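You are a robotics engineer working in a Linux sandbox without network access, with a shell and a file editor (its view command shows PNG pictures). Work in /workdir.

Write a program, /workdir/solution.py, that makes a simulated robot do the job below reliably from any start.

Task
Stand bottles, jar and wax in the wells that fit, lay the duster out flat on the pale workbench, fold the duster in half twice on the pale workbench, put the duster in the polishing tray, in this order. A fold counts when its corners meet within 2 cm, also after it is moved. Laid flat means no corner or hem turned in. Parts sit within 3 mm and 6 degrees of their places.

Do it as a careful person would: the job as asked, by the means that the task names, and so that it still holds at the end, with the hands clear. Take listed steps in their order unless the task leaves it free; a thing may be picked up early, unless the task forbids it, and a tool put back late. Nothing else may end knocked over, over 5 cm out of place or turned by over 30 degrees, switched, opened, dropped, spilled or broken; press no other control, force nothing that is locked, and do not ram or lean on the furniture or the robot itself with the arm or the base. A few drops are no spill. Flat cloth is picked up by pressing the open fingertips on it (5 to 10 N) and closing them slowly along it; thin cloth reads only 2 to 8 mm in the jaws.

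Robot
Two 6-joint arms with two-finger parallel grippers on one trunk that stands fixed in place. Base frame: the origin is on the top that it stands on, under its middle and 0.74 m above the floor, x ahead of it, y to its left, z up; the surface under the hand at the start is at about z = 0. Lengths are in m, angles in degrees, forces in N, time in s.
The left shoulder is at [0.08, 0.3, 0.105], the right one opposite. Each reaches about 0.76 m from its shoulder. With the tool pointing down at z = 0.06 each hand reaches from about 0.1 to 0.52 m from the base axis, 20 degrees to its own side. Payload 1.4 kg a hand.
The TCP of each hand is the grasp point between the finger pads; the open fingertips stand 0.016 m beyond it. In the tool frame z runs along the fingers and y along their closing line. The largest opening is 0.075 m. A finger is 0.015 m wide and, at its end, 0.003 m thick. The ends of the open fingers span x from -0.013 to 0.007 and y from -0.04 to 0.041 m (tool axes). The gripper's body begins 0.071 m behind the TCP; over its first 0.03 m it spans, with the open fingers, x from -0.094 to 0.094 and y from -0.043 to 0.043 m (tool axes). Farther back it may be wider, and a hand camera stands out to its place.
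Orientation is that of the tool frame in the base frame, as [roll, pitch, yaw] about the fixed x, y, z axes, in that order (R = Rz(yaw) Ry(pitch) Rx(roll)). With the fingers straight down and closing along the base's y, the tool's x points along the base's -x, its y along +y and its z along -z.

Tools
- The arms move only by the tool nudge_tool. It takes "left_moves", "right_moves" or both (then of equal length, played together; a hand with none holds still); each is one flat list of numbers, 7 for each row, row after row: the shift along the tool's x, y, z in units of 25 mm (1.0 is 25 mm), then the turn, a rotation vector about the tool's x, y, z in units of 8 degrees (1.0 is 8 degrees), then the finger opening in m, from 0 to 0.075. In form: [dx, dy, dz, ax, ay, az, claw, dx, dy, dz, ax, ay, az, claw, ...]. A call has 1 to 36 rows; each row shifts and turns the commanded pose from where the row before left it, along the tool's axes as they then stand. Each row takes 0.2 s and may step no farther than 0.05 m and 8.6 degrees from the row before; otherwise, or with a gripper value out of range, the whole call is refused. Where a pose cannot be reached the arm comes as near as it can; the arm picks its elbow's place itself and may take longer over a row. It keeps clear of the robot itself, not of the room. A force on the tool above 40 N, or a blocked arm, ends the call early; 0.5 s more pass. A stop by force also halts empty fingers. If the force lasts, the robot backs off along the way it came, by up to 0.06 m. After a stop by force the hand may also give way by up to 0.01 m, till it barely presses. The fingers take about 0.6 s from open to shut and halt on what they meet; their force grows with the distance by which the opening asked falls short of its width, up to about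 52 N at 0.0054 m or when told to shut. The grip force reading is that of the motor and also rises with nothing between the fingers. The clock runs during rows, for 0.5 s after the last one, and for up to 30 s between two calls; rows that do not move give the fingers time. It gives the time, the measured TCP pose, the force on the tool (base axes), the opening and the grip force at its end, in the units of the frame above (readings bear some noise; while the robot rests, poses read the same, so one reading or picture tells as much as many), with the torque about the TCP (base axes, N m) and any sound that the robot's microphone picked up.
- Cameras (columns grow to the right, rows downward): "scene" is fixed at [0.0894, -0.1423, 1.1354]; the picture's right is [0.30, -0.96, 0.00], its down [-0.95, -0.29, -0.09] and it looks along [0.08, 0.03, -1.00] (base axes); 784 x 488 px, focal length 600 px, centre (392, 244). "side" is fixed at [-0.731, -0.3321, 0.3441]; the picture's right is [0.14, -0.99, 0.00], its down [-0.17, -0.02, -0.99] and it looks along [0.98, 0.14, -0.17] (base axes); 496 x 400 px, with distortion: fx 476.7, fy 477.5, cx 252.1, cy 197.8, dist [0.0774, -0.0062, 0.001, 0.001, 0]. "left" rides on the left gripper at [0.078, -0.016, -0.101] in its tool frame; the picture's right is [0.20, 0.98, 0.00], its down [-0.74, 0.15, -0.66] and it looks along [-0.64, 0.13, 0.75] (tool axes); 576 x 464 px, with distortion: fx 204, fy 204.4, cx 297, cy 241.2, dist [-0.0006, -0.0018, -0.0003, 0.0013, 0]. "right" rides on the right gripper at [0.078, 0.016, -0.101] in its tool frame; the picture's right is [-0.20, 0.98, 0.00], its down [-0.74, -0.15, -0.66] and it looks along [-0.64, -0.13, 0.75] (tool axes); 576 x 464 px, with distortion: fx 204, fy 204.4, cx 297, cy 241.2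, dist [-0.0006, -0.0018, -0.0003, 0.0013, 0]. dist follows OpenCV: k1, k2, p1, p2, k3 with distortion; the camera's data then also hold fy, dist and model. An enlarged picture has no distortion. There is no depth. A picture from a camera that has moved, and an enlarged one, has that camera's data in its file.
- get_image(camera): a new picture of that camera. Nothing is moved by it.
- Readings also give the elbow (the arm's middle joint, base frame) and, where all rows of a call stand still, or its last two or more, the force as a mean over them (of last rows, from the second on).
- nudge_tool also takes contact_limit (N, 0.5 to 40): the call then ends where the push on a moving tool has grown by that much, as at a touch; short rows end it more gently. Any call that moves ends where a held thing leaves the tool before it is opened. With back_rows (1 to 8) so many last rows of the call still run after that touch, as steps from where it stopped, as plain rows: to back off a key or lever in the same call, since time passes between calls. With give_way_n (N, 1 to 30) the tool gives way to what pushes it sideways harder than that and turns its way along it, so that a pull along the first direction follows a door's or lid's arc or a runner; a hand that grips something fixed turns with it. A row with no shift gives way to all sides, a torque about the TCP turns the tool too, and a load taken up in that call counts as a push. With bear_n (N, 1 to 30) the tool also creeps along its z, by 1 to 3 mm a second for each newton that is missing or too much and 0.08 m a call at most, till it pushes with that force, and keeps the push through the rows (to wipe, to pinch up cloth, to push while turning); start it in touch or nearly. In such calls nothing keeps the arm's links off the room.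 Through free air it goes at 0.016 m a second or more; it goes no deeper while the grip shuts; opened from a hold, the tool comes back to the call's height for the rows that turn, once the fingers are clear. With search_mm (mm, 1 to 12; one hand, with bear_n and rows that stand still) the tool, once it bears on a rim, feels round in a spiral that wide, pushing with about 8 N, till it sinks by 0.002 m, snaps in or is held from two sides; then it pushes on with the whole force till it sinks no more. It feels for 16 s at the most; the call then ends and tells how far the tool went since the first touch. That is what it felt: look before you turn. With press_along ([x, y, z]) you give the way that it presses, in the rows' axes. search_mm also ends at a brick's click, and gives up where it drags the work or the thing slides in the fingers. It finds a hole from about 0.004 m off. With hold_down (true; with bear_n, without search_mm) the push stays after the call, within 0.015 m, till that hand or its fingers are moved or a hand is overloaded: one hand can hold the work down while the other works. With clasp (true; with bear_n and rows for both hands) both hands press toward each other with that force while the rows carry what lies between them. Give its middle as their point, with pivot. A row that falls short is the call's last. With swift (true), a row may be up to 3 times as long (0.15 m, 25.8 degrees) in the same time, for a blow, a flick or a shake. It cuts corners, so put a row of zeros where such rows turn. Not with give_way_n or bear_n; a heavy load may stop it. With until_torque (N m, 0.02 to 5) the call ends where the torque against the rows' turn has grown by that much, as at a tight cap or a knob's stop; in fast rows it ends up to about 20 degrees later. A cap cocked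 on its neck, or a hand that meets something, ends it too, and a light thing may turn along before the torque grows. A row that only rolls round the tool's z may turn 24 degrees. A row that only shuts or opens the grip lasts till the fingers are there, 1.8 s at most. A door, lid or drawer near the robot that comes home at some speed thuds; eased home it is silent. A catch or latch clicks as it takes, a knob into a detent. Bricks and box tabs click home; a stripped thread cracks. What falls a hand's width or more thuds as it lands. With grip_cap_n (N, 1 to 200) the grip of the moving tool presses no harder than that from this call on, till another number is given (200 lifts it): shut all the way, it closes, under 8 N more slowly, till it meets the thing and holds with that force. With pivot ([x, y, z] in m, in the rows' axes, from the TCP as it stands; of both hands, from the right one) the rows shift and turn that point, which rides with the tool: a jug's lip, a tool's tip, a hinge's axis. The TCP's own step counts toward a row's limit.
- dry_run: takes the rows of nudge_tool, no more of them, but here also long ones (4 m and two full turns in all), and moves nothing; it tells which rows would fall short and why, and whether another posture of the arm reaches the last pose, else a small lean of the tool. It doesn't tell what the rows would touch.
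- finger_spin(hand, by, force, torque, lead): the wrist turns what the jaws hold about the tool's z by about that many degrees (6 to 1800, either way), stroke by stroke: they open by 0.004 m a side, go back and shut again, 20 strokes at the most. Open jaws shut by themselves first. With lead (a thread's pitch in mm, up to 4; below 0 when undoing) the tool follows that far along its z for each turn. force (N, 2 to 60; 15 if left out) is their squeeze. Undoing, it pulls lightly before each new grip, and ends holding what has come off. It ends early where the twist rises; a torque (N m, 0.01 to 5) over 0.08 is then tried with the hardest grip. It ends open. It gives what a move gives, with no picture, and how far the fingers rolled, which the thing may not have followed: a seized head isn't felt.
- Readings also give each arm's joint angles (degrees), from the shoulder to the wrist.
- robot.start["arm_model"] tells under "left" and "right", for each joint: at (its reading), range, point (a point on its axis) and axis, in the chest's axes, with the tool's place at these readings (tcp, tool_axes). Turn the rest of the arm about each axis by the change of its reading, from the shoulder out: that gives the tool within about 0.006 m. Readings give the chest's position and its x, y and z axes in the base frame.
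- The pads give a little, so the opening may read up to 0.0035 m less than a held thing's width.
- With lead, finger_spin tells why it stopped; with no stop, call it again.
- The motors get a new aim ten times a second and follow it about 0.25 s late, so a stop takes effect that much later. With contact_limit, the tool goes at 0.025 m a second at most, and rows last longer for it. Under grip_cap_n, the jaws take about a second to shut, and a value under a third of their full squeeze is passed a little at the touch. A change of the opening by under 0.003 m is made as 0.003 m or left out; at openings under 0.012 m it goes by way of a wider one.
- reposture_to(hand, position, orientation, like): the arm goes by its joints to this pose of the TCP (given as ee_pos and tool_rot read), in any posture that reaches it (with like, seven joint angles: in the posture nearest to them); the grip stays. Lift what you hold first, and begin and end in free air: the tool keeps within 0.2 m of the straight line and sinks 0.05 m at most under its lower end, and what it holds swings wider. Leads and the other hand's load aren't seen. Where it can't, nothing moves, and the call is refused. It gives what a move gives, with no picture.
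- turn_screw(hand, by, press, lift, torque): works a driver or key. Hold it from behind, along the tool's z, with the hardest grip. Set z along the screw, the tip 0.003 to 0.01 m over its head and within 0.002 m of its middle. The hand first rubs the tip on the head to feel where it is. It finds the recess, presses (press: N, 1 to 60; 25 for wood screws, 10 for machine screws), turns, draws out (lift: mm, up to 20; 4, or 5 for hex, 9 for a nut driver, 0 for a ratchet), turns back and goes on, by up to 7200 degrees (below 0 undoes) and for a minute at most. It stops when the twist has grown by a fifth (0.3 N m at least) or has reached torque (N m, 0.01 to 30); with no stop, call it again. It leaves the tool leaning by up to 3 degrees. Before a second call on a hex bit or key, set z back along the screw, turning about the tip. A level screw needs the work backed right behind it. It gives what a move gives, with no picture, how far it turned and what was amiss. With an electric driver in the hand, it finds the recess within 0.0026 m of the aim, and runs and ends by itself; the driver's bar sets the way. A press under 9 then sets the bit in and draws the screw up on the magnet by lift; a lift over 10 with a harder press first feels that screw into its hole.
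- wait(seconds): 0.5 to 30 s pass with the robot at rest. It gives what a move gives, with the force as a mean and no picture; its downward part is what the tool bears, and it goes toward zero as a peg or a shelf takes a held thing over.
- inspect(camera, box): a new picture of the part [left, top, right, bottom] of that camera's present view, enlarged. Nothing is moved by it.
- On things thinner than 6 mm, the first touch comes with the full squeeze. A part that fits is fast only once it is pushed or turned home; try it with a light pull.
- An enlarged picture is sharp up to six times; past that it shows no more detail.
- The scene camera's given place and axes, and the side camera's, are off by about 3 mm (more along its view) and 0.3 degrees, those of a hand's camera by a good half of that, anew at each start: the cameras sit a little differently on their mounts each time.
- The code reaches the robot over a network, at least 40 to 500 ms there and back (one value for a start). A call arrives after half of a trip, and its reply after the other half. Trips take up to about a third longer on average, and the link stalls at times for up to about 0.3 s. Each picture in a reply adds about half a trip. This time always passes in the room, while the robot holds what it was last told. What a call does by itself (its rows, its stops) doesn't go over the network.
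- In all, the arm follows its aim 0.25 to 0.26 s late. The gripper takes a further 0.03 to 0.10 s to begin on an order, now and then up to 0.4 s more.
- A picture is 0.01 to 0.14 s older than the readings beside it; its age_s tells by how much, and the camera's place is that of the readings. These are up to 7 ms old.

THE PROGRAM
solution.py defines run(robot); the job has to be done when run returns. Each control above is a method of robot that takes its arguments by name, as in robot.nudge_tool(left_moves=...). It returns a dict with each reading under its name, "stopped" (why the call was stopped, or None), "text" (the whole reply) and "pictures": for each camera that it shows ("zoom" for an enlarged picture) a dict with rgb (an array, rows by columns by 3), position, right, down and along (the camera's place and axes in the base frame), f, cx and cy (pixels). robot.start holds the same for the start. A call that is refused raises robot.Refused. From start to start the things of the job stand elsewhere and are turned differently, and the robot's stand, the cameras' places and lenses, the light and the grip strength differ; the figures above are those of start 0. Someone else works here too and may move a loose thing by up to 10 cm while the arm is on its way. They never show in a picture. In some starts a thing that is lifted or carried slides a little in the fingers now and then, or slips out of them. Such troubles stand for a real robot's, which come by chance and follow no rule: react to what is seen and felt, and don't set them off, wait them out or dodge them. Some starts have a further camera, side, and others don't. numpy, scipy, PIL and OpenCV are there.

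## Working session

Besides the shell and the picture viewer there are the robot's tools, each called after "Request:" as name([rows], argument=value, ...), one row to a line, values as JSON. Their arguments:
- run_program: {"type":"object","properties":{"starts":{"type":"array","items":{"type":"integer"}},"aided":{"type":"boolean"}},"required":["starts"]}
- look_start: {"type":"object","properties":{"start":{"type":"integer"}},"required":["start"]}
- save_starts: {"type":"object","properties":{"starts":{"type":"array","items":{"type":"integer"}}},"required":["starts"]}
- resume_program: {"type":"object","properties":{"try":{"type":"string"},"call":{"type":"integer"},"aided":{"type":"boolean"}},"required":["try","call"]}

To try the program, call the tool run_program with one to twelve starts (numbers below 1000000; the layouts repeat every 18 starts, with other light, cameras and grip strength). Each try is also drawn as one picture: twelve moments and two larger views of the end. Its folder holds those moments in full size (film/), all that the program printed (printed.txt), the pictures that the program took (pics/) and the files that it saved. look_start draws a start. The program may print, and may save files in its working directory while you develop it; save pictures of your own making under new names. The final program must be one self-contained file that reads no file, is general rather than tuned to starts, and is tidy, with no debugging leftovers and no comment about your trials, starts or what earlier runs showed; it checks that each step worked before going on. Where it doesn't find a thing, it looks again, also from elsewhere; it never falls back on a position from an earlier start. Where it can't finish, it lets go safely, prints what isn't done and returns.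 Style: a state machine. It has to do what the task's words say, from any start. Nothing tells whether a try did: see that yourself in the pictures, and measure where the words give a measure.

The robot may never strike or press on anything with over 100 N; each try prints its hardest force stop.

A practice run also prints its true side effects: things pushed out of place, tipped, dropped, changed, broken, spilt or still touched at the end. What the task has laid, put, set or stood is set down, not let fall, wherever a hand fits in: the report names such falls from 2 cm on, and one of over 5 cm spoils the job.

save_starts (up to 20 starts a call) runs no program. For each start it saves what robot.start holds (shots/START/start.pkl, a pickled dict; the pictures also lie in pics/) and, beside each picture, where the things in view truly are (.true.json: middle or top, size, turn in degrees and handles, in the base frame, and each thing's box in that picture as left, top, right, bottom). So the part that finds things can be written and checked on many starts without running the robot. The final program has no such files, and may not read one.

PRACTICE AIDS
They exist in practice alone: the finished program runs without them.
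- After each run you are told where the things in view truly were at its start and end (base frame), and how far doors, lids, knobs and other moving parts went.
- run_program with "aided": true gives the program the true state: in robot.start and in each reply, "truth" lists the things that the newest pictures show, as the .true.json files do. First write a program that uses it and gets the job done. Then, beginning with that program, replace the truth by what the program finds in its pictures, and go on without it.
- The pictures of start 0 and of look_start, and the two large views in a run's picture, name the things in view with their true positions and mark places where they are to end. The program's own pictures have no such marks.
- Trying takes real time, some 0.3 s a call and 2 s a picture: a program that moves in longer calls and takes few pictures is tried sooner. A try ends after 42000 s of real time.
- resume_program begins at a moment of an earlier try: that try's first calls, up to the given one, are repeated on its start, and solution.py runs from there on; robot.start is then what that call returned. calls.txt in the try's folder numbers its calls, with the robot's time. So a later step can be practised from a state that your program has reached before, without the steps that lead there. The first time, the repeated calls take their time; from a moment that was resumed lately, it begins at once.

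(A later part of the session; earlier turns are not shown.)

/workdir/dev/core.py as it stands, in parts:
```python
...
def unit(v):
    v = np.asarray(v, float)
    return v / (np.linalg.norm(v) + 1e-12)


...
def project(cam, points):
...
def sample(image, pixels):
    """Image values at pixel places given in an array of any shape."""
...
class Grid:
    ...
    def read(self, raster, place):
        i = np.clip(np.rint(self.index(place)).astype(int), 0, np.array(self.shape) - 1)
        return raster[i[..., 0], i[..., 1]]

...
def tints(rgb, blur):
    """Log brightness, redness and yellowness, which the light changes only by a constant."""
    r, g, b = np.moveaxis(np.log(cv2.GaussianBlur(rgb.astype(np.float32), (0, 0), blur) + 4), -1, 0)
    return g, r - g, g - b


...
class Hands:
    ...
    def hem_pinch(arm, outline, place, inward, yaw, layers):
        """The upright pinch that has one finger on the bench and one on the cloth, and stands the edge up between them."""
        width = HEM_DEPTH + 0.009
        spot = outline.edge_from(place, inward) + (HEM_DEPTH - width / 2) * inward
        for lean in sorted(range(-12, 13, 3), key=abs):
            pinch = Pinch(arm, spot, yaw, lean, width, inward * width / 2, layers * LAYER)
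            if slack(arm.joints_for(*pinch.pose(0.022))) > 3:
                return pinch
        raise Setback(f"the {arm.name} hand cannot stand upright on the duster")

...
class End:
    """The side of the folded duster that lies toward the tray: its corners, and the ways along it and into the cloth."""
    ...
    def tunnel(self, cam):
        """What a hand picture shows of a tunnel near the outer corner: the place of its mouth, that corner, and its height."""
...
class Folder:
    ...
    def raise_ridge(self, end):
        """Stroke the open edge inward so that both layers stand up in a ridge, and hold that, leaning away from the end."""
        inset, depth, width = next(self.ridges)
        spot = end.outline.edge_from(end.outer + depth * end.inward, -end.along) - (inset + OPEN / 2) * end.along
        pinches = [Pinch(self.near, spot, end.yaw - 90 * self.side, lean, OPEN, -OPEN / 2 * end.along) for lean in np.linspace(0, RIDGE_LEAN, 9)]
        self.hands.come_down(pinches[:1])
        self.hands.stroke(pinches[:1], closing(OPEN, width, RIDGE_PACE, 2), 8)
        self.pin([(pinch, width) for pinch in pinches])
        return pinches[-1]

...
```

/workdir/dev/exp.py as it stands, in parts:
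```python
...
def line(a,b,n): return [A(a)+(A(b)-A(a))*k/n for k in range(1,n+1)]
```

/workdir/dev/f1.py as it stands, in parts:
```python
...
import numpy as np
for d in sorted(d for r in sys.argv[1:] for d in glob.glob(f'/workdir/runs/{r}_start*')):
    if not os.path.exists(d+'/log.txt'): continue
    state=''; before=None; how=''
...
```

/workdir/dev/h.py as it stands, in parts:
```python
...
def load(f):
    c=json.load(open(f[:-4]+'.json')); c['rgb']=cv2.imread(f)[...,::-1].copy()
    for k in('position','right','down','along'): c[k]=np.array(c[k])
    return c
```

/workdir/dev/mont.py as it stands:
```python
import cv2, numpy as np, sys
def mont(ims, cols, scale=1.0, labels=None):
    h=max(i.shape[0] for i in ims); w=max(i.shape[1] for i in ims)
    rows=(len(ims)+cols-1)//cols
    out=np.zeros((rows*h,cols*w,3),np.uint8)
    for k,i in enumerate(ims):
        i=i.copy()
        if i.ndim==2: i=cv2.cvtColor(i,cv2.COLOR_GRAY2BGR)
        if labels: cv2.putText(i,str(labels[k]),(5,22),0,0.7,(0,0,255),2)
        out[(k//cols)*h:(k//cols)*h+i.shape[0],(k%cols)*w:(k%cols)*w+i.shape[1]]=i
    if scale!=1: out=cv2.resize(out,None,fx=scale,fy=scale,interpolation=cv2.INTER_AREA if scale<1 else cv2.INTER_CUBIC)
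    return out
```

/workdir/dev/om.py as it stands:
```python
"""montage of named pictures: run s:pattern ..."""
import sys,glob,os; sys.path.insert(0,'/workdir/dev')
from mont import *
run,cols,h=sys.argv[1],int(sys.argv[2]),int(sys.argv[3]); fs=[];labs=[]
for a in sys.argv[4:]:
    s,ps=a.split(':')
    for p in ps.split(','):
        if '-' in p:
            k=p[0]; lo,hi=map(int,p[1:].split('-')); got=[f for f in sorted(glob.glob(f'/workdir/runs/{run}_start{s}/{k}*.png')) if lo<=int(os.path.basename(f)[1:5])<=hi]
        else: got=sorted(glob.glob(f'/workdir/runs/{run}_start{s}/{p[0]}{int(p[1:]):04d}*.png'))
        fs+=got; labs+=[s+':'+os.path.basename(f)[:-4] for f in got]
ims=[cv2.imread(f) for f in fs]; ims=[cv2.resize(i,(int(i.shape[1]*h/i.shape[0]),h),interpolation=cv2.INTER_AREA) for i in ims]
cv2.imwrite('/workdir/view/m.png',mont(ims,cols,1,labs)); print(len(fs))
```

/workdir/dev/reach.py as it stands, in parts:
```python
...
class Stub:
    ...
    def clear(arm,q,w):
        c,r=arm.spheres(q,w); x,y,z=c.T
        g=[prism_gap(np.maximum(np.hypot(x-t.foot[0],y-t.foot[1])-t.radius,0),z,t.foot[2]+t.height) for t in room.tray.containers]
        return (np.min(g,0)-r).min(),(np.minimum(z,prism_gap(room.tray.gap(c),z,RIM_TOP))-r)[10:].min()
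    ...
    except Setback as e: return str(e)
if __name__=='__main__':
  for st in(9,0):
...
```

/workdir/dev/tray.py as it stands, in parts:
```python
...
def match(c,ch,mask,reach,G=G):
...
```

View /workdir/view/m.png

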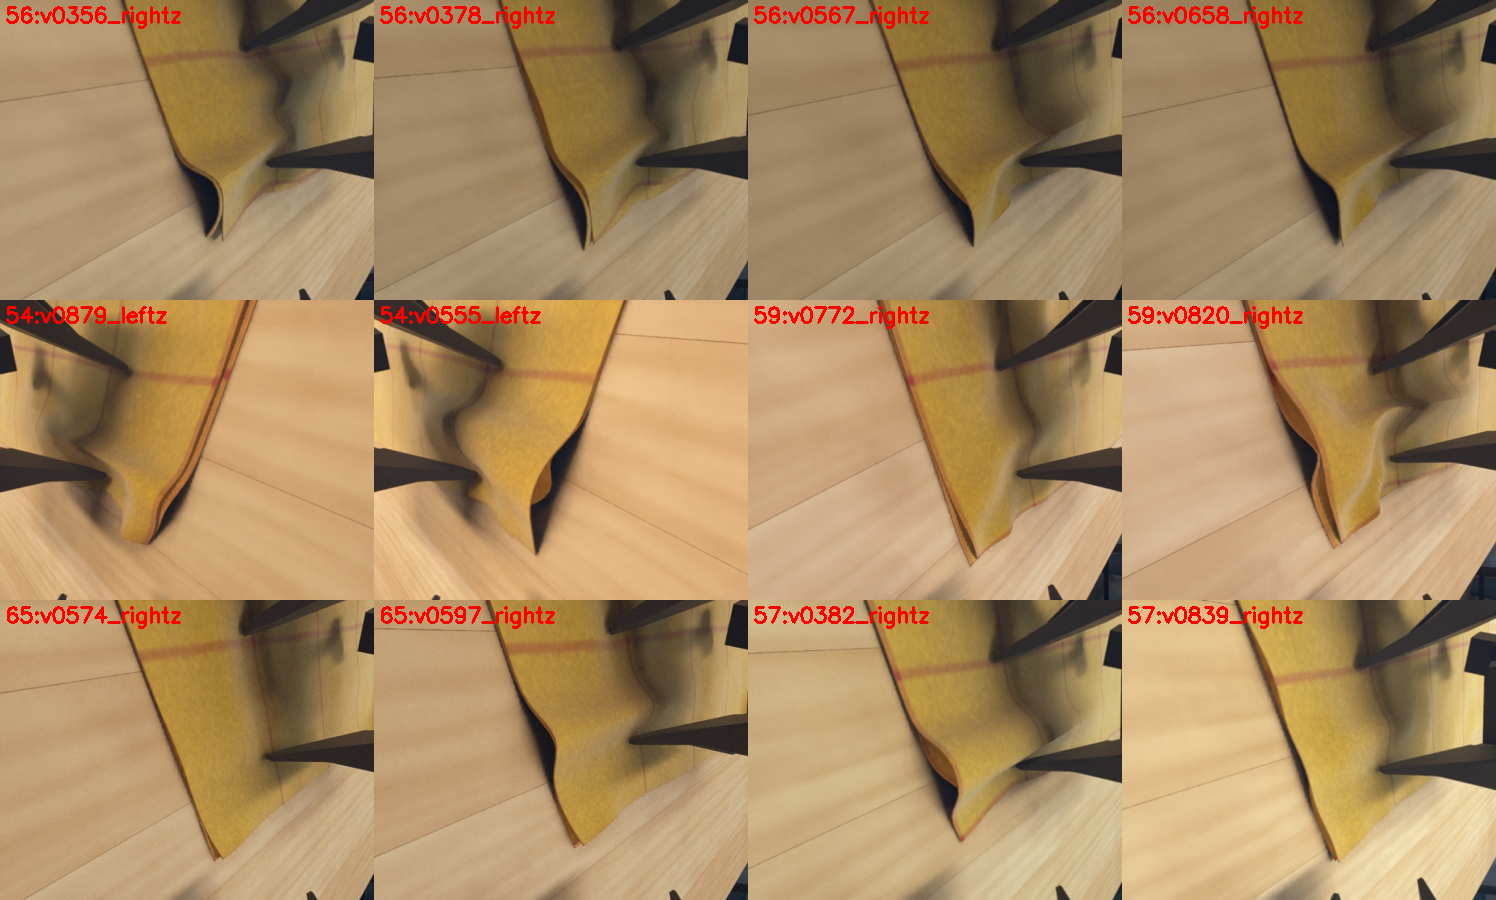

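```bash
cd /workdir; cat > dev/t57.py <<'EOF'
from h import *
from core import *
from mont import mont
import re
def cases(runs):
    for d in sorted(d for r in runs for d in glob.glob(f'/workdir/runs/{r}_start*')):
        if not os.path.exists(d+'/log.txt'): continue
        L=open(d+'/log.txt').read().split('\n')
        for i,l in enumerate(L):
            m=re.match(r'(\d+) +tunnel (\S+) corner (\S+) h (\d+) outer (\S+) (\S+)',l)
            if not m: continue
            n=int(m[1]); f=glob.glob(d+'/v%04d_*z.png'%n)
            see=[x for x in L[:i] if ' see ' in x][-1]; C=np.array(eval(see.split()[2]))/1000
            outer=np.array(eval(m[5]))/1000; side=np.sign(C[:,1].mean()); o=np.argsort(side*C[:,1])
            run=unit((C[o[2:]].mean(0)-C[o[:2]].mean(0))[:2]); along=np.array([run[1],-run[0]])*side
            e=End.__new__(End); e.outer=outer; e.along=along; e.inward=run
            nxt=next((x for x in L[i+1:] if 'XX' in x or 'lying' in x or 'tunnel' in x or 'closed' in x),'')
            yield d.split('/')[-1].replace('_start',':')+':%d'%n,load(f[0]),e,int(m[4]),'again' if 'tunnel' in nxt else 'Xr' if 'stand up' in nxt else 'Xf' if 'both layers' in nxt else 'ok'
if __name__=='__main__':
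    want=sys.argv[1].split(','); ims=[];labs=[]
    for name,cam,e,h,res in cases(['148']):
        if not any(name.endswith(w) for w in want): continue
        wall=e.wall(); rgb=sample(cam['rgb'],project(cam,wall)); y=tints(rgb,1.0)[2]
        mouth,corner,hh=e.tunnel(cam)
        im=np.hstack([rgb[...,::-1].transpose(1,0,2)[::-1],np.repeat(np.clip((y.T[::-1]-0.1)*350,0,255)[...,None],3,2)]).astype(np.uint8)
        ims.append(np.ascontiguousarray(im)); labs.append(name[4:]+' %d %s'%(1000*hh,res))
    cv2.imwrite('/workdir/view/m.png',mont(ims,4,1,labs))
EOF
dev/py dev/t57.py 56:356,56:378,56:567,56:658,56:428,56:608,54:879,54:555,59:772,59:820,65:574,65:597,57:382,57:839,44:389,44:417,57:770,57:808,57:868,65:634,65:704,57:423,45:480,65:682
```

```text
(no output)
```

View /workdir/view/m.png

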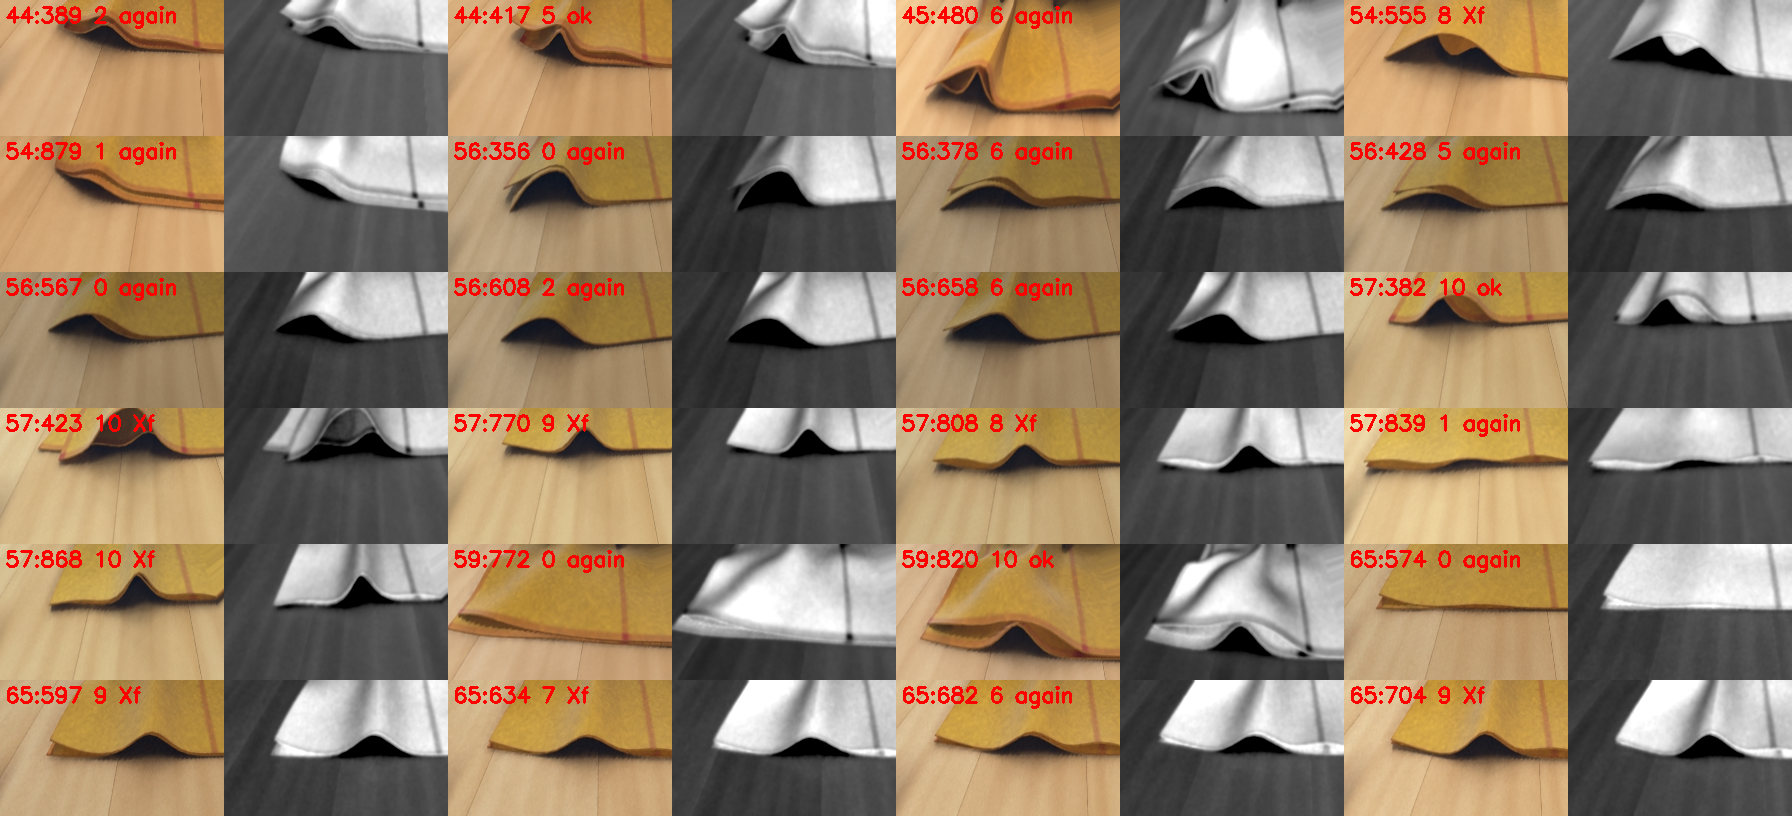

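```bash
cd /workdir; for s in 57 65 54 55 58 60; do echo "## $s"; awk '/== /{st=$3} st=="fold_again" && (/ in \[| shut \[|both layers/)' runs/148_start$s/log.txt | sed -E 's/\[\[[-0-9,]+\],\[[-0-9,]+\],\[[-0-9,]+\],\[[-0-9,]+\]\]//' | cut -c1-130; done
```

```text
## 57
391     in [0.0746, 0.0398] [338,109,25]  tool [[-18,-3,-4],[-15,-11,-21]] d 19 350
397     shut [0.0748, 0.002] [334,102,44]  tool [[-20,2,-11],[-15,3,-23]] d 13 353
431     in [0.0748, 0.0398] [346,96,27]  tool [[-16,-15,-20],[-20,-31,-14]] d 18 350
437     shut [0.075, 0.0018] [343,89,45]  tool [[-13,3,-22],[-23,-44,5]] d 55 352
443   XX Setback('the fingers did not get both layers') < scoop < take_end < fold_strip < fold_again
465     in [0.0748, 0.0396] [350,84,24]  tool [[-15,-11,-14],[-10,-12,-26]] d 12 356
471     shut [0.075, 0.002] [348,77,43]  tool [[-15,3,-16],[-8,4,-24]] d 10 353
779     in [0.0748, 0.0398] [335,107,28]  tool [[-11,-7,-3],[-13,-10,-2]] d 4 330
785     shut [0.075, 0.0] [336,100,44]  tool [[-11,-40,0],[-11,-44,1]] d 5 353
789   XX Setback('the fingers did not get both layers') < scoop < take_end < fold_strip < fold_again
815     in [0.0746, 0.04] [336,97,23]  tool [[-24,-15,-12],[-25,-27,-9]] d 12 344
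821     shut [0.0748, 0.0015] [334,90,42]  tool [[-26,2,-13],[-27,-43,0]] d 47 353
825   XX Setback('the fingers did not get both layers') < scoop < take_end < fold_strip < fold_again
876     in [0.0748, 0.0396] [327,95,24]  tool [[-16,-6,-7],[-14,-28,-16]] d 24 352
882     shut [0.0748, 0.0015] [326,90,41]  tool [[-16,3,-12],[-16,-42,1]] d 47 352
886   XX Setback('the fingers did not get both layers') < scoop < take_end < fold_strip < fold_again
910     in [0.0748, 0.0396] [330,88,27]  tool [[-14,-8,-3],[-14,-11,-4]] d 3 331
916     shut [0.075, 0.0] [330,79,44]  tool [[-12,-40,-2],[-12,-46,0]] d 6 354
920   XX Setback('the fingers did not get both layers') < scoop < take_end < fold_strip < fold_again
## 65
604     in [0.0746, 0.0398] [343,93,25]  tool [[-21,-18,-5],[-19,-27,-5]] d 9 342
610     shut [0.0749, 0.0017] [340,86,43]  tool [[-21,1,-9],[-22,-46,4]] d 49 353
616   XX Setback('the fingers did not get both layers') < scoop < take_end < fold_strip < fold_again
642     in [0.0746, 0.0396] [355,86,25]  tool [[-21,-16,-4],[-19,-27,-3]] d 10 338
648     shut [0.0749, 0.0017] [355,77,43]  tool [[-20,0,-6],[-19,-45,6]] d 47 352
654   XX Setback('the fingers did not get both layers') < scoop < take_end < fold_strip < fold_again
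713     in [0.0744, 0.0396] [329,86,25]  tool [[-24,-19,0],[-22,-25,1]] d 6 335
719     shut [0.0749, 0.0017] [328,79,43]  tool [[-23,1,-3],[-22,-45,7]] d 46 351
725   XX Setback('the fingers did not get both layers') < scoop < take_end < fold_strip < fold_again
## 54
564     in [0.0398, 0.0749] [327,-109,26]  tool [[19,13,17],[-13,16,-26]] d 54 353
570     shut [0.0016, 0.0749] [325,-102,42]  tool [[-13,-2,-26],[13,24,16]] d 56 355
576   XX Setback('the fingers did not get both layers') < scoop < take_end < fold_strip < fold_again
599     in [0.0398, 0.0749] [332,-92,27]  tool [[23,18,9],[-8,17,-25]] d 46 356
605     shut [0.0016, 0.0749] [329,-84,44]  tool [[-4,-2,-24],[16,25,21]] d 57 356
## 55
573     in [0.0749, 0.0395] [312,99,23]  tool [[-12,-19,-29],[-13,-16,-34]] d 6 352
579     shut [0.0749, 0.0021] [315,91,38]  tool [[-7,-5,-28],[-8,-3,-34]] d 6 353
## 58
464     in [0.0748, 0.0397] [303,98,24]  tool [[-18,-16,-9],[-20,-8,-20]] d 13 345
470     shut [0.0748, 0.002] [310,91,37]  tool [[-8,-1,-23],[-8,-1,-23]] d 1 351
793     in [0.0748, 0.0397] [318,93,23]  tool [[-4,-3,-19],[-14,-13,-24]] d 15 346
799     shut [0.0751, 0.002] [324,86,36]  tool [[3,-1,-21],[-6,-2,-26]] d 10 347
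## 60
449     in [0.075, 0.0399] [325,105,25]  tool [[-4,-15,-27],[-7,-20,-24]] d 6 346
455     shut [0.075, 0.0021] [324,97,42]  tool [[-4,-3,-25],[0,-2,-27]] d 5 347
```

```bash
cd /workdir; python3 dev/om.py 148 6 230 57:v770,v779,v808,v815,v868,v876,v901,v910,v382,v391,v456,v465 65:v597,v604,v634,v642,v704,v713 60:v442,v449 59:v820,v827 44:v417,v424
```

```text
23
```

View /workdir/view/m.png

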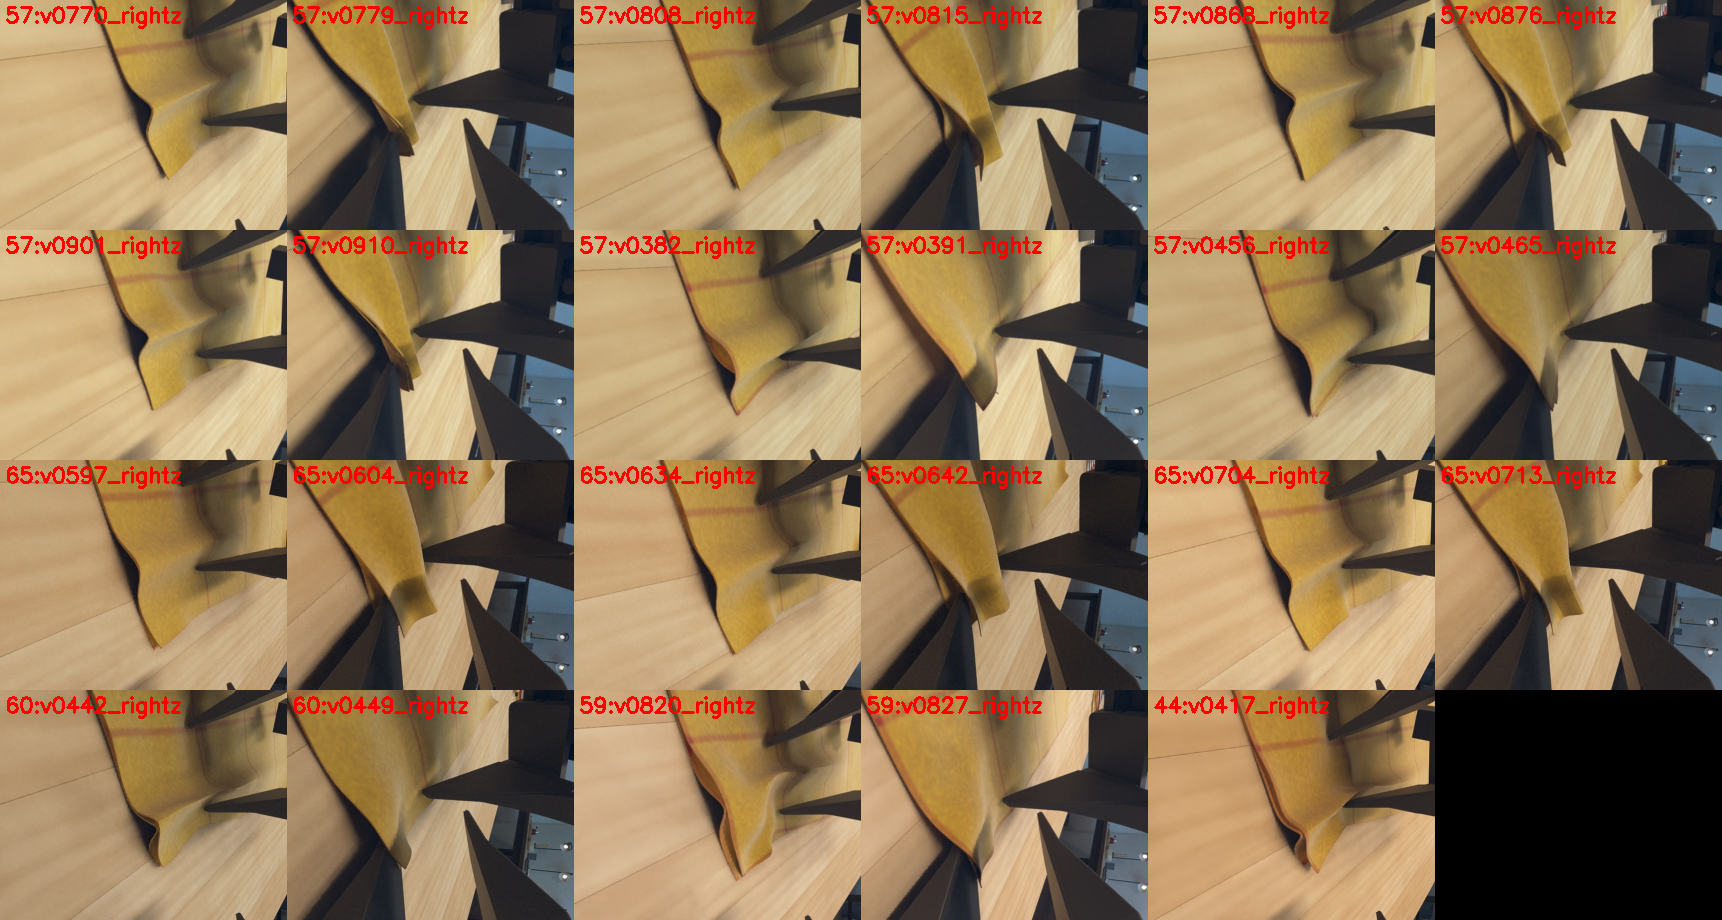

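```bash
cd /workdir; cat > dev/t58.py <<'EOF'
import re,glob,sys,os
import numpy as np
for d in sorted(d for r in sys.argv[1:] for d in glob.glob(f'/workdir/runs/{r}_start*')):
    if not os.path.exists(d+'/log.txt'): continue
    st='';T=None
    for l in open(d+'/log.txt'):
        m=re.match(r'\d+ == (\w+)',l)
        if m: st=m[1]
        if st!='fold_again': continue
        m=re.match(r'(\d+) see (\S+)',l)
        if m:
            C0=np.array(eval(m[2])); side=np.sign(C0[:,1].mean()); k=np.argsort(side*C0[:,1])[:2]; k=k[np.argsort(C0[k,2])]
        m=re.match(r'(\d+) +tunnel (\S+) corner (\S+) h (\d+) outer (\S+) (\S+)',l)
        if m: T=[np.array(eval(m[i])) for i in(2,3,4,5,6)]
        m=re.match(r'(\d+) +(in|shut) \[(.*?)\] (\S+) (\S+) tool (\S+) d (\d+)',l)
        if m and m[2]=='in': I=np.array(eval(m[5])); tip=np.array(eval(m[4])); n=m[1]
        if m and m[2]=='shut':
            f=lambda a:str((a*[1,side,1][:len(a)]).astype(int).tolist()).replace(' ','')
            c=C0[k[0],:2]
            print('%-12s'%d[14:],n,'h%2d'%T[2],'outer',f(T[3]-c),'mouth',f(T[0]-c),'corner',f(T[1]-c),'true@ridge',f(T[4][k[0]]-[*c,0]),f(T[4][k[1]]-[*c,0]),'in',f(I[k[0]]-[*c,0]),f(I[k[1]]-[*c,0]),'tip',f(tip[:2]-c),'d',m[7])
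EOF
python3 dev/t58.py 143 148
```

```text
143_start18  843 h10 outer [6,-2] mouth [-50,-9] corner [-15,-9] true@ridge [-13,-1,1] [-11,0,1] in [9,-3,17] [6,-5,17] tip [-4,19] d 3
143_start20  451 h13 outer [7,-2] mouth [-54,-9] corner [-9,-9] true@ridge [-11,-4,1] [-7,3,1] in [-2,-5,16] [2,-6,18] tip [-5,18] d 2
143_start21  550 h 7 outer [-2,-4] mouth [-45,-12] corner [-21,-12] true@ridge [-7,-1,4] [-5,3,3] in [6,21,19] [1,-1,27] tip [-14,16] d 36
143_start35  440 h11 outer [-1,-1] mouth [-42,-10] corner [-19,-10] true@ridge [-14,-4,1] [-12,-2,1] in [1,-1,14] [-3,-6,17] tip [-13,18] d 4
148_start44  425 h 7 outer [1,0] mouth [-42,-12] corner [-20,-12] true@ridge [-15,-2,1] [-8,0,10] in [4,3,18] [0,-6,32] tip [-9,16] d 11
148_start45  508 h 9 outer [-3,-2] mouth [-44,-12] corner [-27,-12] true@ridge [-17,-5,4] [-11,-8,3] in [-1,-4,21] [-3,-17,24] tip [-14,18] d 13
148_start54  564 h11 outer [31,-25] mouth [-2,-31] corner [19,-32] true@ridge [-6,-3,6] [25,-26,1] in [2,10,8] [33,-32,20] tip [21,-2] d 56
148_start54  599 h13 outer [3,-2] mouth [-39,-8] corner [-20,-9] true@ridge [-14,-5,1] [-44,20,9] in [-2,-10,20] [-31,23,7] tip [-8,20] d 57
148_start55  573 h13 outer [5,3] mouth [-35,2] corner [-8,0] true@ridge [-12,-2,1] [-9,-4,1] in [0,-6,16] [1,-10,21] tip [-11,28] d 6
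148_start57  391 h10 outer [-2,-11] mouth [-41,-20] corner [-18,-20] true@ridge [-12,-3,1] [-7,-10,1] in [4,4,23] [1,-15,22] tip [-14,9] d 13
148_start57  431 h10 outer [-2,-3] mouth [-65,-13] corner [-13,-10] true@ridge [-16,-4,1] [-1,5,2] in [3,-6,20] [8,-6,3] tip [-13,17] d 55
148_start57  465 h11 outer [-7,-10] mouth [-51,-19] corner [-22,-19] true@ridge [-8,1,1] [-12,-8,4] in [-2,-6,19] [-7,-17,22] tip [-18,11] d 10
148_start57  779 h10 outer [1,-5] mouth [-58,-11] corner [-17,-11] true@ridge [-9,-1,5] [-9,-2,6] in [3,12,19] [1,12,22] tip [-10,17] d 5
148_start57  815 h11 outer [1,0] mouth [-54,-12] corner [-9,-11] true@ridge [-4,-3,5] [-3,-4,6] in [14,0,1] [13,2,13] tip [-11,18] d 47
148_start57  876 h13 outer [0,-4] mouth [-60,-14] corner [-17,-15] true@ridge [-12,-8,3] [-12,-11,4] in [-2,-13,3] [1,3,21] tip [-15,12] d 47
148_start57  910 h13 outer [0,0] mouth [-61,-9] corner [-18,-9] true@ridge [-13,-4,1] [-13,-5,1] in [2,10,18] [2,12,20] tip [-13,18] d 6
148_start58  464 h11 outer [0,-1] mouth [-60,-4] corner [-16,-7] true@ridge [-10,-4,1] [-11,3,2] in [-3,5,12] [-1,-2,23] tip [-20,20] d 1
148_start58  793 h11 outer [1,-3] mouth [-39,-5] corner [-13,-6] true@ridge [-8,-2,1] [-10,7,12] in [-1,-5,19] [-11,3,27] tip [-15,22] d 10
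148_start59  432 h 9 outer [1,1] mouth [-43,-3] corner [-16,-5] true@ridge [-13,-4,6] [-7,-7,9] in [2,7,16] [11,-7,17] tip [-18,21] d 14
148_start59  827 h11 outer [-1,6] mouth [-59,-2] corner [-16,-2] true@ridge [-8,-3,1] [-7,4,1] in [5,-8,15] [0,-10,17] tip [-15,26] d 6
148_start60  449 h10 outer [4,1] mouth [-41,-7] corner [-19,-8] true@ridge [-14,-5,1] [-15,-7,6] in [-2,-10,15] [-5,-11,20] tip [-7,20] d 5
148_start65  604 h10 outer [3,-1] mouth [-55,-14] corner [-9,-13] true@ridge [-7,-9,1] [-9,-9,8] in [11,2,1] [13,6,9] tip [-8,16] d 49
148_start65  642 h 8 outer [4,1] mouth [-49,-14] corner [-4,-10] true@ridge [-1,-3,1] [-2,-3,4] in [10,9,1] [11,12,11] tip [-10,20] d 47
148_start65  713 h 9 outer [2,-2] mouth [-53,-12] corner [-10,-13] true@ridge [-5,-3,1] [-7,-5,5] in [13,8,1] [15,9,7] tip [-9,16] d 46
```

```bash
cd /workdir; cat parts/20_arm.py
```

```text
# ---------------------------------------------------------------------- arms

UPPER_ARM, FOREARM, FOREARM_BEND, WRIST = 0.264, 0.2523, 13.76, 0.0738
WRIST_TO_TCP = np.array([0.044, 0.0, 0.1667])
FINGERTIP = np.array([-0.003, 0.0, 0.016])
JOINT_LOW = np.array([-140.0, -80.0, 26.0, -83.0, -80.0, -113.0])
JOINT_HIGH = np.array([140.0, 112.0, 168.0, 83.0, 80.0, 113.0])
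OPEN = 0.075
# Spread of the errors that an arm is calibrated for: joint zeros (degrees), base shift (mm),
# base tilt (degrees), elbow sag (degrees per metre of lever), camera mount (mm, degrees).
ERROR_SPREAD = vec([0.4, 0.5, 1.0, 3, 2.5, 3], [10, 8, 3], [0.25, 0.25], [2.0], [1.7] * 3, [0.2] * 3)


def chain(axis, q):
    """TCP, tool axes and the places of shoulder, elbow, wrist and hand for joint angles q."""
    turn = rot_z(q[0])
    shoulder = axis + 0.02 * turn[:, 0]
    elbow = shoulder + UPPER_ARM * turn @ rot_y(q[1])[:, 2]
    wrist = elbow + FOREARM * turn @ rot_y(q[1] + q[2] - FOREARM_BEND)[:, 2]
    pitch = turn @ rot_y(q[1] + q[2] + q[3])
    hand = wrist + WRIST * pitch[:, 2]
    R = pitch @ rot_x(q[4]) @ rot_z(q[5])
    return hand + R @ WRIST_TO_TCP, R, (shoulder, elbow, wrist, hand)


def solve_chain(axis, p, R):
    """Joint angles for a pose; where it is too far, the elbow's angle lies beyond its limit."""
    hand = p - R @ WRIST_TO_TCP - axis
    yaw = heading(hand)
    local = rot_z(-yaw) @ R
    swing = np.degrees(np.arcsin(np.clip(-local[1, 2], -1, 1)))
    pitch = wrap(heading([local[2, 2], local[0, 2]]) - 120) + 120
    roll = heading((rot_x(-swing) @ rot_y(-pitch) @ local)[:, 0])
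    out, up = vec(np.hypot(hand[0], hand[1]) - 0.02, hand[2]) - WRIST * toward(pitch)[::-1]
    cosine = (out ** 2 + up ** 2 - UPPER_ARM ** 2 - FOREARM ** 2) / (2 * UPPER_ARM * FOREARM)
    bend = np.degrees(np.arccos(np.clip(cosine, -1, 1))) - 200 * max(cosine - 1, 0)
    shoulder = heading([up, out]) - heading(vec(UPPER_ARM, 0) + FOREARM * toward(bend))
    return vec(yaw, shoulder, bend + FOREARM_BEND, pitch - shoulder - bend - FOREARM_BEND, swing, roll)


def slack(q):
    """Degrees that the nearest joint has left to its limit."""
    return float(min((q - JOINT_LOW).min(), (JOINT_HIGH - q).min()))


class Arm:
    """One arm, commanded in true poses; its calibration turns them into motor poses."""

    def __init__(self, rig, name):
        self.rig, self.name = rig, name
        self.side = 1 if name == "left" else -1
        self.axis = np.array([0.06, 0.3 * self.side, 0.105])
        self.errors = np.zeros(len(ERROR_SPREAD))
        self.sightings = []
        self.calibrated = self.holding = self.fell_short = False
        self.attitude = 0.0, 0.0
        self.width = min(self.reading("width"), OPEN)
        self.aim = p, R = self.motor_pose()
        self.camera = carried(rig.reply["pictures"][name], R.T, -R.T @ p)
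        self.rest = None, None

    def reading(self, what):
        return self.rig.reply[f"{self.name}_{what}"]

    def motor_pose(self):
        roll, pitch, yaw = self.reading("tool_rot")
        return vec(self.reading("ee_pos")), rot_z(yaw) @ rot_y(pitch) @ rot_x(roll)

    def motor_joints(self, pose=None):
        return solve_chain(self.axis, *(pose or self.motor_pose()))

    def bearing(self, place):
        return heading(np.asarray(place)[:2] - self.axis[:2])

    def radius(self, place):
        return dist(np.asarray(place)[:2], self.axis[:2])

    @staticmethod
    def joint_errors(q, errors):
        lever = FOREARM * np.sin(np.radians(q[1] + q[2] - FOREARM_BEND)) + 0.1 * np.sin(np.radians(q[1:4].sum()))
        return errors[:6] + vec(0, 0, errors[11] * (lever - 0.25), 0, 0, 0)

    def true_pose(self, q, errors=None):
        errors = self.errors if errors is None else errors
        p, R, _ = chain(self.axis, q + self.joint_errors(q, errors))
        tilt = rot(vec(errors[9:11], 0))
        return self.axis + tilt @ (p - self.axis) + errors[6:9] / 1000, tilt @ R

    def joints_for(self, p, R):
        untilt = rot(vec(-self.errors[9:11], 0))
        q = solve_chain(self.axis, self.axis + untilt @ (p - self.errors[6:9] / 1000 - self.axis), untilt @ R)
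        return q - self.joint_errors(q, self.errors)

    def pose(self):
        return self.true_pose(self.motor_joints())

    def aimed(self):
        return self.true_pose(self.motor_joints(self.aim))

    def tip(self):
        p, R = self.pose()
        return p + R @ FINGERTIP

    def raised(self, height):
        """The aimed pose with the fingertips higher, pitched outward if the arm needs that."""
        p, R = self.aimed()
        tip, across = p + R @ FINGERTIP + height * UP, vec(toward(self.bearing(p) - 90), 0)
        poses = [(tip - axes @ FINGERTIP, axes) for axes in (rot(across * pitch) @ R for pitch in range(0, 31, 2))]
        return max(poses, key=lambda pose: min(slack(self.joints_for(*pose)), 2))

    def true_camera(self, cam, q, errors=None):
        """A picture of this hand's camera with the camera put where it truly was."""
        errors = self.errors if errors is None else errors
        p0, R0, _ = chain(self.axis, q)
        p, R = self.true_pose(q, errors)
        turn = R @ rot(errors[15:18]) @ R0.T
        offset = R0.T @ (cam["position"] - p0) + errors[12:15] / 1000
        return carried(cam, turn, p + R @ offset - turn @ cam["position"])

    def learn(self, cam, q, seen, covariance):
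        """Add a measured place of the hand camera and fit the arm's errors to all so far."""
        bare = [{k: c[k] for k in ("position", "right", "down", "along")} for c in (cam, seen)]
        weight = np.linalg.inv(np.linalg.cholesky(covariance + np.diag([0.6] * 3 + [0.04] * 3)))
        self.sightings.append((bare[0], q, bare[1], weight))
        self.errors = least_squares(self.misfit, self.errors, loss="soft_l1", f_scale=2.0,
                                    x_scale=ERROR_SPREAD).x

    def misfit(self, errors):
        parts = [errors / ERROR_SPREAD]
        for cam, q, seen, weight in self.sightings:
            model = self.true_camera(cam, q, errors)
            turn = sum(np.outer(model[k], seen[k]) for k in ("right", "down", "along"))
            parts.append(weight @ vec(1000 * (model["position"] - seen["position"]), rotvec(turn)))
        return np.concatenate(parts)

    def spheres(self, q, width):
        """Centres and radii of balls that enclose the arm; the fingers' ten come first."""
        p, R = self.true_pose(q)
        shoulder, elbow, wrist, hand = chain(self.axis, q)[2]
        crank = elbow + 0.06 * rot_z(q[0]) @ rot_y(q[1] + q[2] - 90)[:, 2]
        finger = [(-0.003, 0.002, 0.008, 0.008), (-0.012, 0.005, -0.012, 0.014), (-0.008, 0.01, -0.036, 0.015),
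                  (-0.04, 0.01, -0.035, 0.016), (-0.078, 0.01, -0.05, 0.016)]
        balls = [(x, s * (width / 2 + y), z, r) for x, y, z, r in finger for s in (-1, 1)]
        balls += [(x, y, -0.08, 0.026) for x in (-0.02, -0.07) for y in (-0.02, 0.02)]
        balls += [(0.085, -0.016 * self.side, -0.105, 0.02), (0.035, 0, -0.115, 0.015), (-0.044, 0, -0.12, 0.035)]
        balls = np.array(balls)
        motor = hand - 0.066 * rot_z(q[0]) @ rot_y(q[1:4].sum())[:, 0]
        links = [motor, hand, wrist, elbow, crank]
        links += [a + (b - a) * t for a, b in ((shoulder, elbow), (crank, wrist)) for t in (0.25, 0.5, 0.75)]
        return (np.vstack([p + balls[:, :3] @ R.T, links]),
                vec(balls[:, 3], 0.043, 0.045, 0.05, 0.055, 0.045, [0.04] * 6))

    def resting_spheres(self):
        if self.rest[0] is not self.aim:
            self.rest = self.aim, self.spheres(self.motor_joints(self.aim), OPEN)
        return self.rest[1]

    def sweep(self, q0, q1):
        """Joint angles, one set for each row, along a straight line in joint space."""
        poses = [chain(self.axis, q0 + (q1 - q0) * k / 8)[:2] for k in range(9)]
        longest = max(max(dist(a[0], b[0]) / 0.044, np.linalg.norm(rotvec(a[1].T @ b[1])) / 8)
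                      for a, b in zip(poses, poses[1:]))
        count = int(max(1, np.ceil(8 * longest)))
        return [q0 + (q1 - q0) * k / count for k in range(1, count + 1)]

    def rows(self, path, widths):
        rows, (p0, R0) = [], self.aim
        for q, self.width in zip(path, widths):
            p1, R1, _ = chain(self.axis, q)
            rows += vec(R0.T @ (p1 - p0) / 0.025, rotvec(R0.T @ R1) / 8, self.width).tolist()
            p0, R0 = p1, R1
        return rows

    def note_aim(self, path, options):
        """Keep track of the commanded pose, which a stop or a press leaves off the path's end."""
        text, (now, axes) = self.rig.reply["text"], self.motor_pose()
        p, R = chain(self.axis, path[-1])[:2]
        if "the measured one" in text:
            p, R = now, axes
        elif self.rig.reply["stopped"] or "search_mm" in options:
            p, R = now, min((chain(self.axis, q) for q in path), key=lambda pose: dist(pose[0], now))[1]
        elif "bear_n" in options:
            p = vec(p[:2], now[2])
        self.aim, self.fell_short = (p, R), f"{self.name} hand out of reach" in text and dist(p, now) > 0.015

    def play(self, path, width=None, **options):
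        return self.rig.play([self], [path], width, **options)

    def follow(self, poses, **options):
        return self.rig.follow([self], [[pose] for pose in poses], **options)

    def shift(self, by, **options):
        return self.rig.shift([self], by, **options)

    def hold(self, width=None, rows=1, **options):
        return self.rig.hold([self], width, rows, **options)

    def settle(self, p, R):
        self.rig.settle([self], [(p, R)])


def lines(arms, stations, step, turn):
    """For each arm the joint angles, row by row, along straight lines through its poses."""
    paths, last = [[] for _ in arms], [arm.aimed() for arm in arms]
    for poses in stations:
        moves = [(p1 - p0, rotvec(R0.T @ R1)) for (p0, R0), (p1, R1) in zip(last, poses)]
        count = int(np.ceil(max(max(np.linalg.norm(d) / step, np.linalg.norm(w) / turn, 1) for d, w in moves)))
        for arm, path, (p, R), (d, w) in zip(arms, paths, last, moves):
            path += [arm.joints_for(p + d * k / count, R @ rot(w * k / count)) for k in range(1, count + 1)]
        last = poses
    return paths


class Rig:
    """The robot's calls, with the last readings kept."""

    def __init__(self, robot):
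        self.robot, self.reply = robot, robot.start
        self.scene = robot.start["pictures"]["scene"]
        self.arms = [Arm(self, "left"), Arm(self, "right")]

    def other(self, arm):
        return self.arms[arm is self.arms[0]]

    def play(self, arms, paths, width=None, **options):
        """Run joint paths of equal length together; gives why they were stopped, or None."""
        if any(min(map(slack, path)) < min(slack(arm.motor_joints(arm.aim)), 0) - 2 for arm, path in zip(arms, paths)):
            raise Setback("a pose on the way is out of reach")
        widths = [np.broadcast_to(arm.width if width is None else width, len(paths[0])) for arm in arms]
        for first in range(0, len(paths[0]), 36):
            parts = [path[first:first + 36] for path in paths]
            moves = {f"{arm.name}_moves": arm.rows(part, w[first:]) for arm, part, w in zip(arms, parts, widths)}
            self.reply = self.robot.nudge_tool(**moves, **options)
            for arm, part in zip(arms, parts):
                arm.note_aim(part, options)
            if self.reply["stopped"]:
                return self.reply["stopped"]
        return "a hand fell short of its pose" if any(arm.fell_short for arm in arms) else None

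    def follow(self, arms, stations, step=0.04, turn=7.5, **options):
        return self.play(arms, lines(arms, stations, step, turn), **options)

    def shift(self, arms, by, **options):
        return self.follow(arms, [[(p + by, R) for p, R in (arm.aimed() for arm in arms)]], **options)

    def rise(self, arms, height, **options):
        return self.follow(arms, [[arm.raised(height) for arm in arms]], step=0.015, **options)

    def hold(self, arms, width=None, rows=1, **options):
        """Stand still, with a new opening if one is given."""
        return self.play(arms, [[arm.motor_joints(arm.aim)] * rows for arm in arms], width, **options)

    def settle(self, arms, poses, within=0.001):
        """Take out what the soft joints leave between the tools and their poses."""
        for _ in range(3):
            if all(dist(p, now) < within and np.linalg.norm(rotvec(axes.T @ R)) < 700 * within
                   for (p, R), (now, axes) in zip(poses, (arm.pose() for arm in arms))):
                break
            for arm in arms:
                arm.aim = arm.motor_pose()
            if self.follow(arms, [poses]):
                break

    def picture(self, camera):
        return self.robot.get_image(camera=camera)["pictures"][camera]

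    def close_up(self, camera, view, points, pad=4):
        """An enlarged picture of the part of a view that holds the points."""
        size = np.array(view["rgb"].shape[1::-1])
        pixels = project(view, points)
        low = np.clip(pixels.min(0) - pad, 0, size - 24)
        high = np.clip(pixels.max(0) + pad, low + 24, size)
        return self.robot.inspect(camera=camera, box=[int(v) for v in (*low, *high)])["pictures"]["zoom"]
```

```bash
cd /workdir; cat > dev/t59.py <<'EOF'
from t57 import *
def tunnel(self,cam,dbg=False):
    wall = self.wall(); rgb=sample(cam["rgb"], project(cam, wall))
    heights = wall[0, :, 2]; t=tints(rgb, 1.0); yellow=t[2]; light=cv2.GaussianBlur(rgb.astype(np.float32).sum(2),(0,0),1)
    wood, weave = np.median(yellow[:10]), np.median(yellow[-80:, -30:])
    cloth = ndimage.binary_opening(yellow - np.minimum.accumulate(yellow, 1) > (weave - wood) / 4, np.ones((3, 1)))
    span = np.flatnonzero((cloth & (yellow > wood + (weave - wood) / 3))[:, heights < 0.036].any(1))
    if len(span) < 100: return None
    first=cloth[span].argmax(1)
    edge = ndimage.uniform_filter1d(ndimage.median_filter(heights[first], 7), 11)
    sides = np.array([np.minimum.accumulate(edge), np.minimum.accumulate(edge[::-1])[::-1]])
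    dark=(light[span]<0.62*np.median(light[:,:20]))&(np.arange(len(heights))<first[:,None])
    shade=ndimage.uniform_filter1d(dark.sum(1)*0.0005,11)
    return span,edge,edge-sides.max(0),edge-sides[1],shade,rgb
ims=[];labs=[]
for name,cam,e,h,res in cases(sys.argv[1].split(',')):
    r=tunnel(e,cam)
    if r is None: print(name,'none'); continue
    span,edge,two,one,shade,rgb=r; clear=np.maximum(two,np.minimum(one,shade))
    room=ndimage.minimum_filter1d(clear,21,mode='nearest'); k = int(np.median(np.flatnonzero(clear >= 0.7 * clear.max())))
    im=np.ascontiguousarray(rgb[...,::-1].transpose(1,0,2)[::-1]).astype(np.uint8)
    for s,z in zip(span[::2],edge[::2]): im[int(np.clip((0.04-z)/0.0005,0,135)),s]=(255,0,0)
    cv2.line(im,(span[k],135),(span[k],110),(0,0,255),1)
    cv2.putText(im,'%d>%d %d %d|%d'%(h,1000*two.max(),1000*np.minimum(one,shade).max(),1000*shade.max(),1000*room.max()),(2,130),0,0.5,(0,0,0),1)
    ims.append(im); labs.append(name[4:]+' '+res)
a,b=map(int,sys.argv[2:4]); print(len(ims)); cv2.imwrite('/workdir/view/m.png',mont(ims[a:b],8,1,labs[a:b]))
EOF
dev/py dev/t59.py 148 0 56
```

```text
104
```

View /workdir/view/m.png

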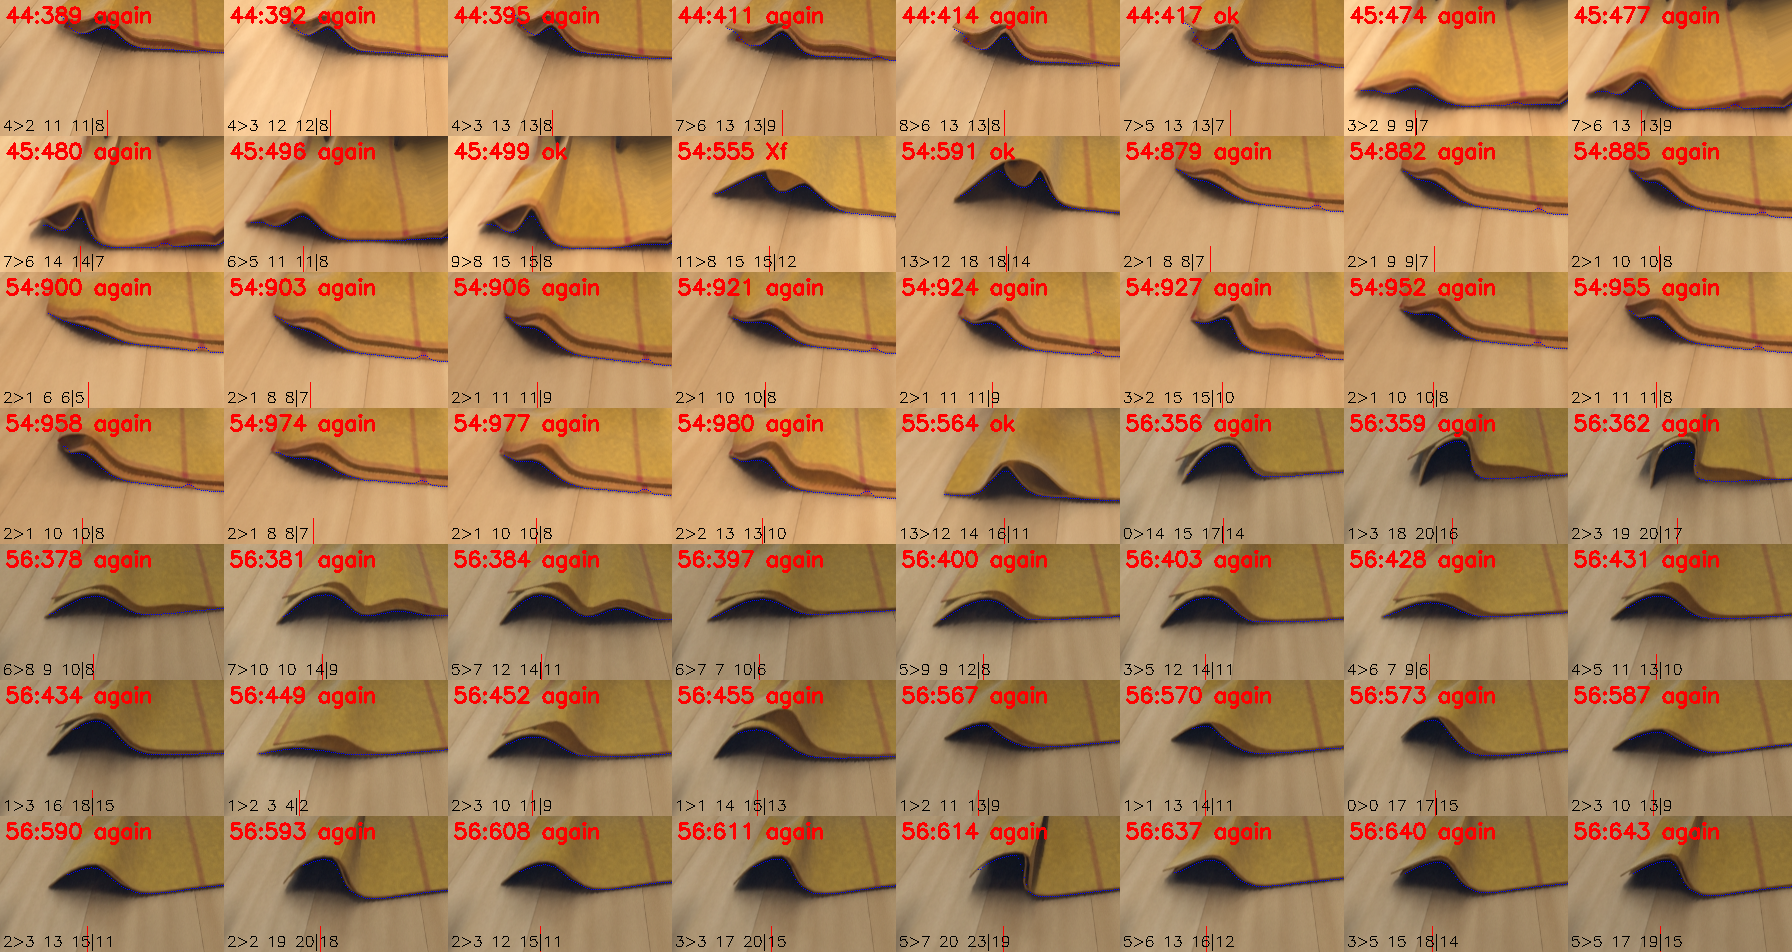

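```bash
cd /workdir; dev/py dev/t59.py 148,143 56 112
```

```text
113
```

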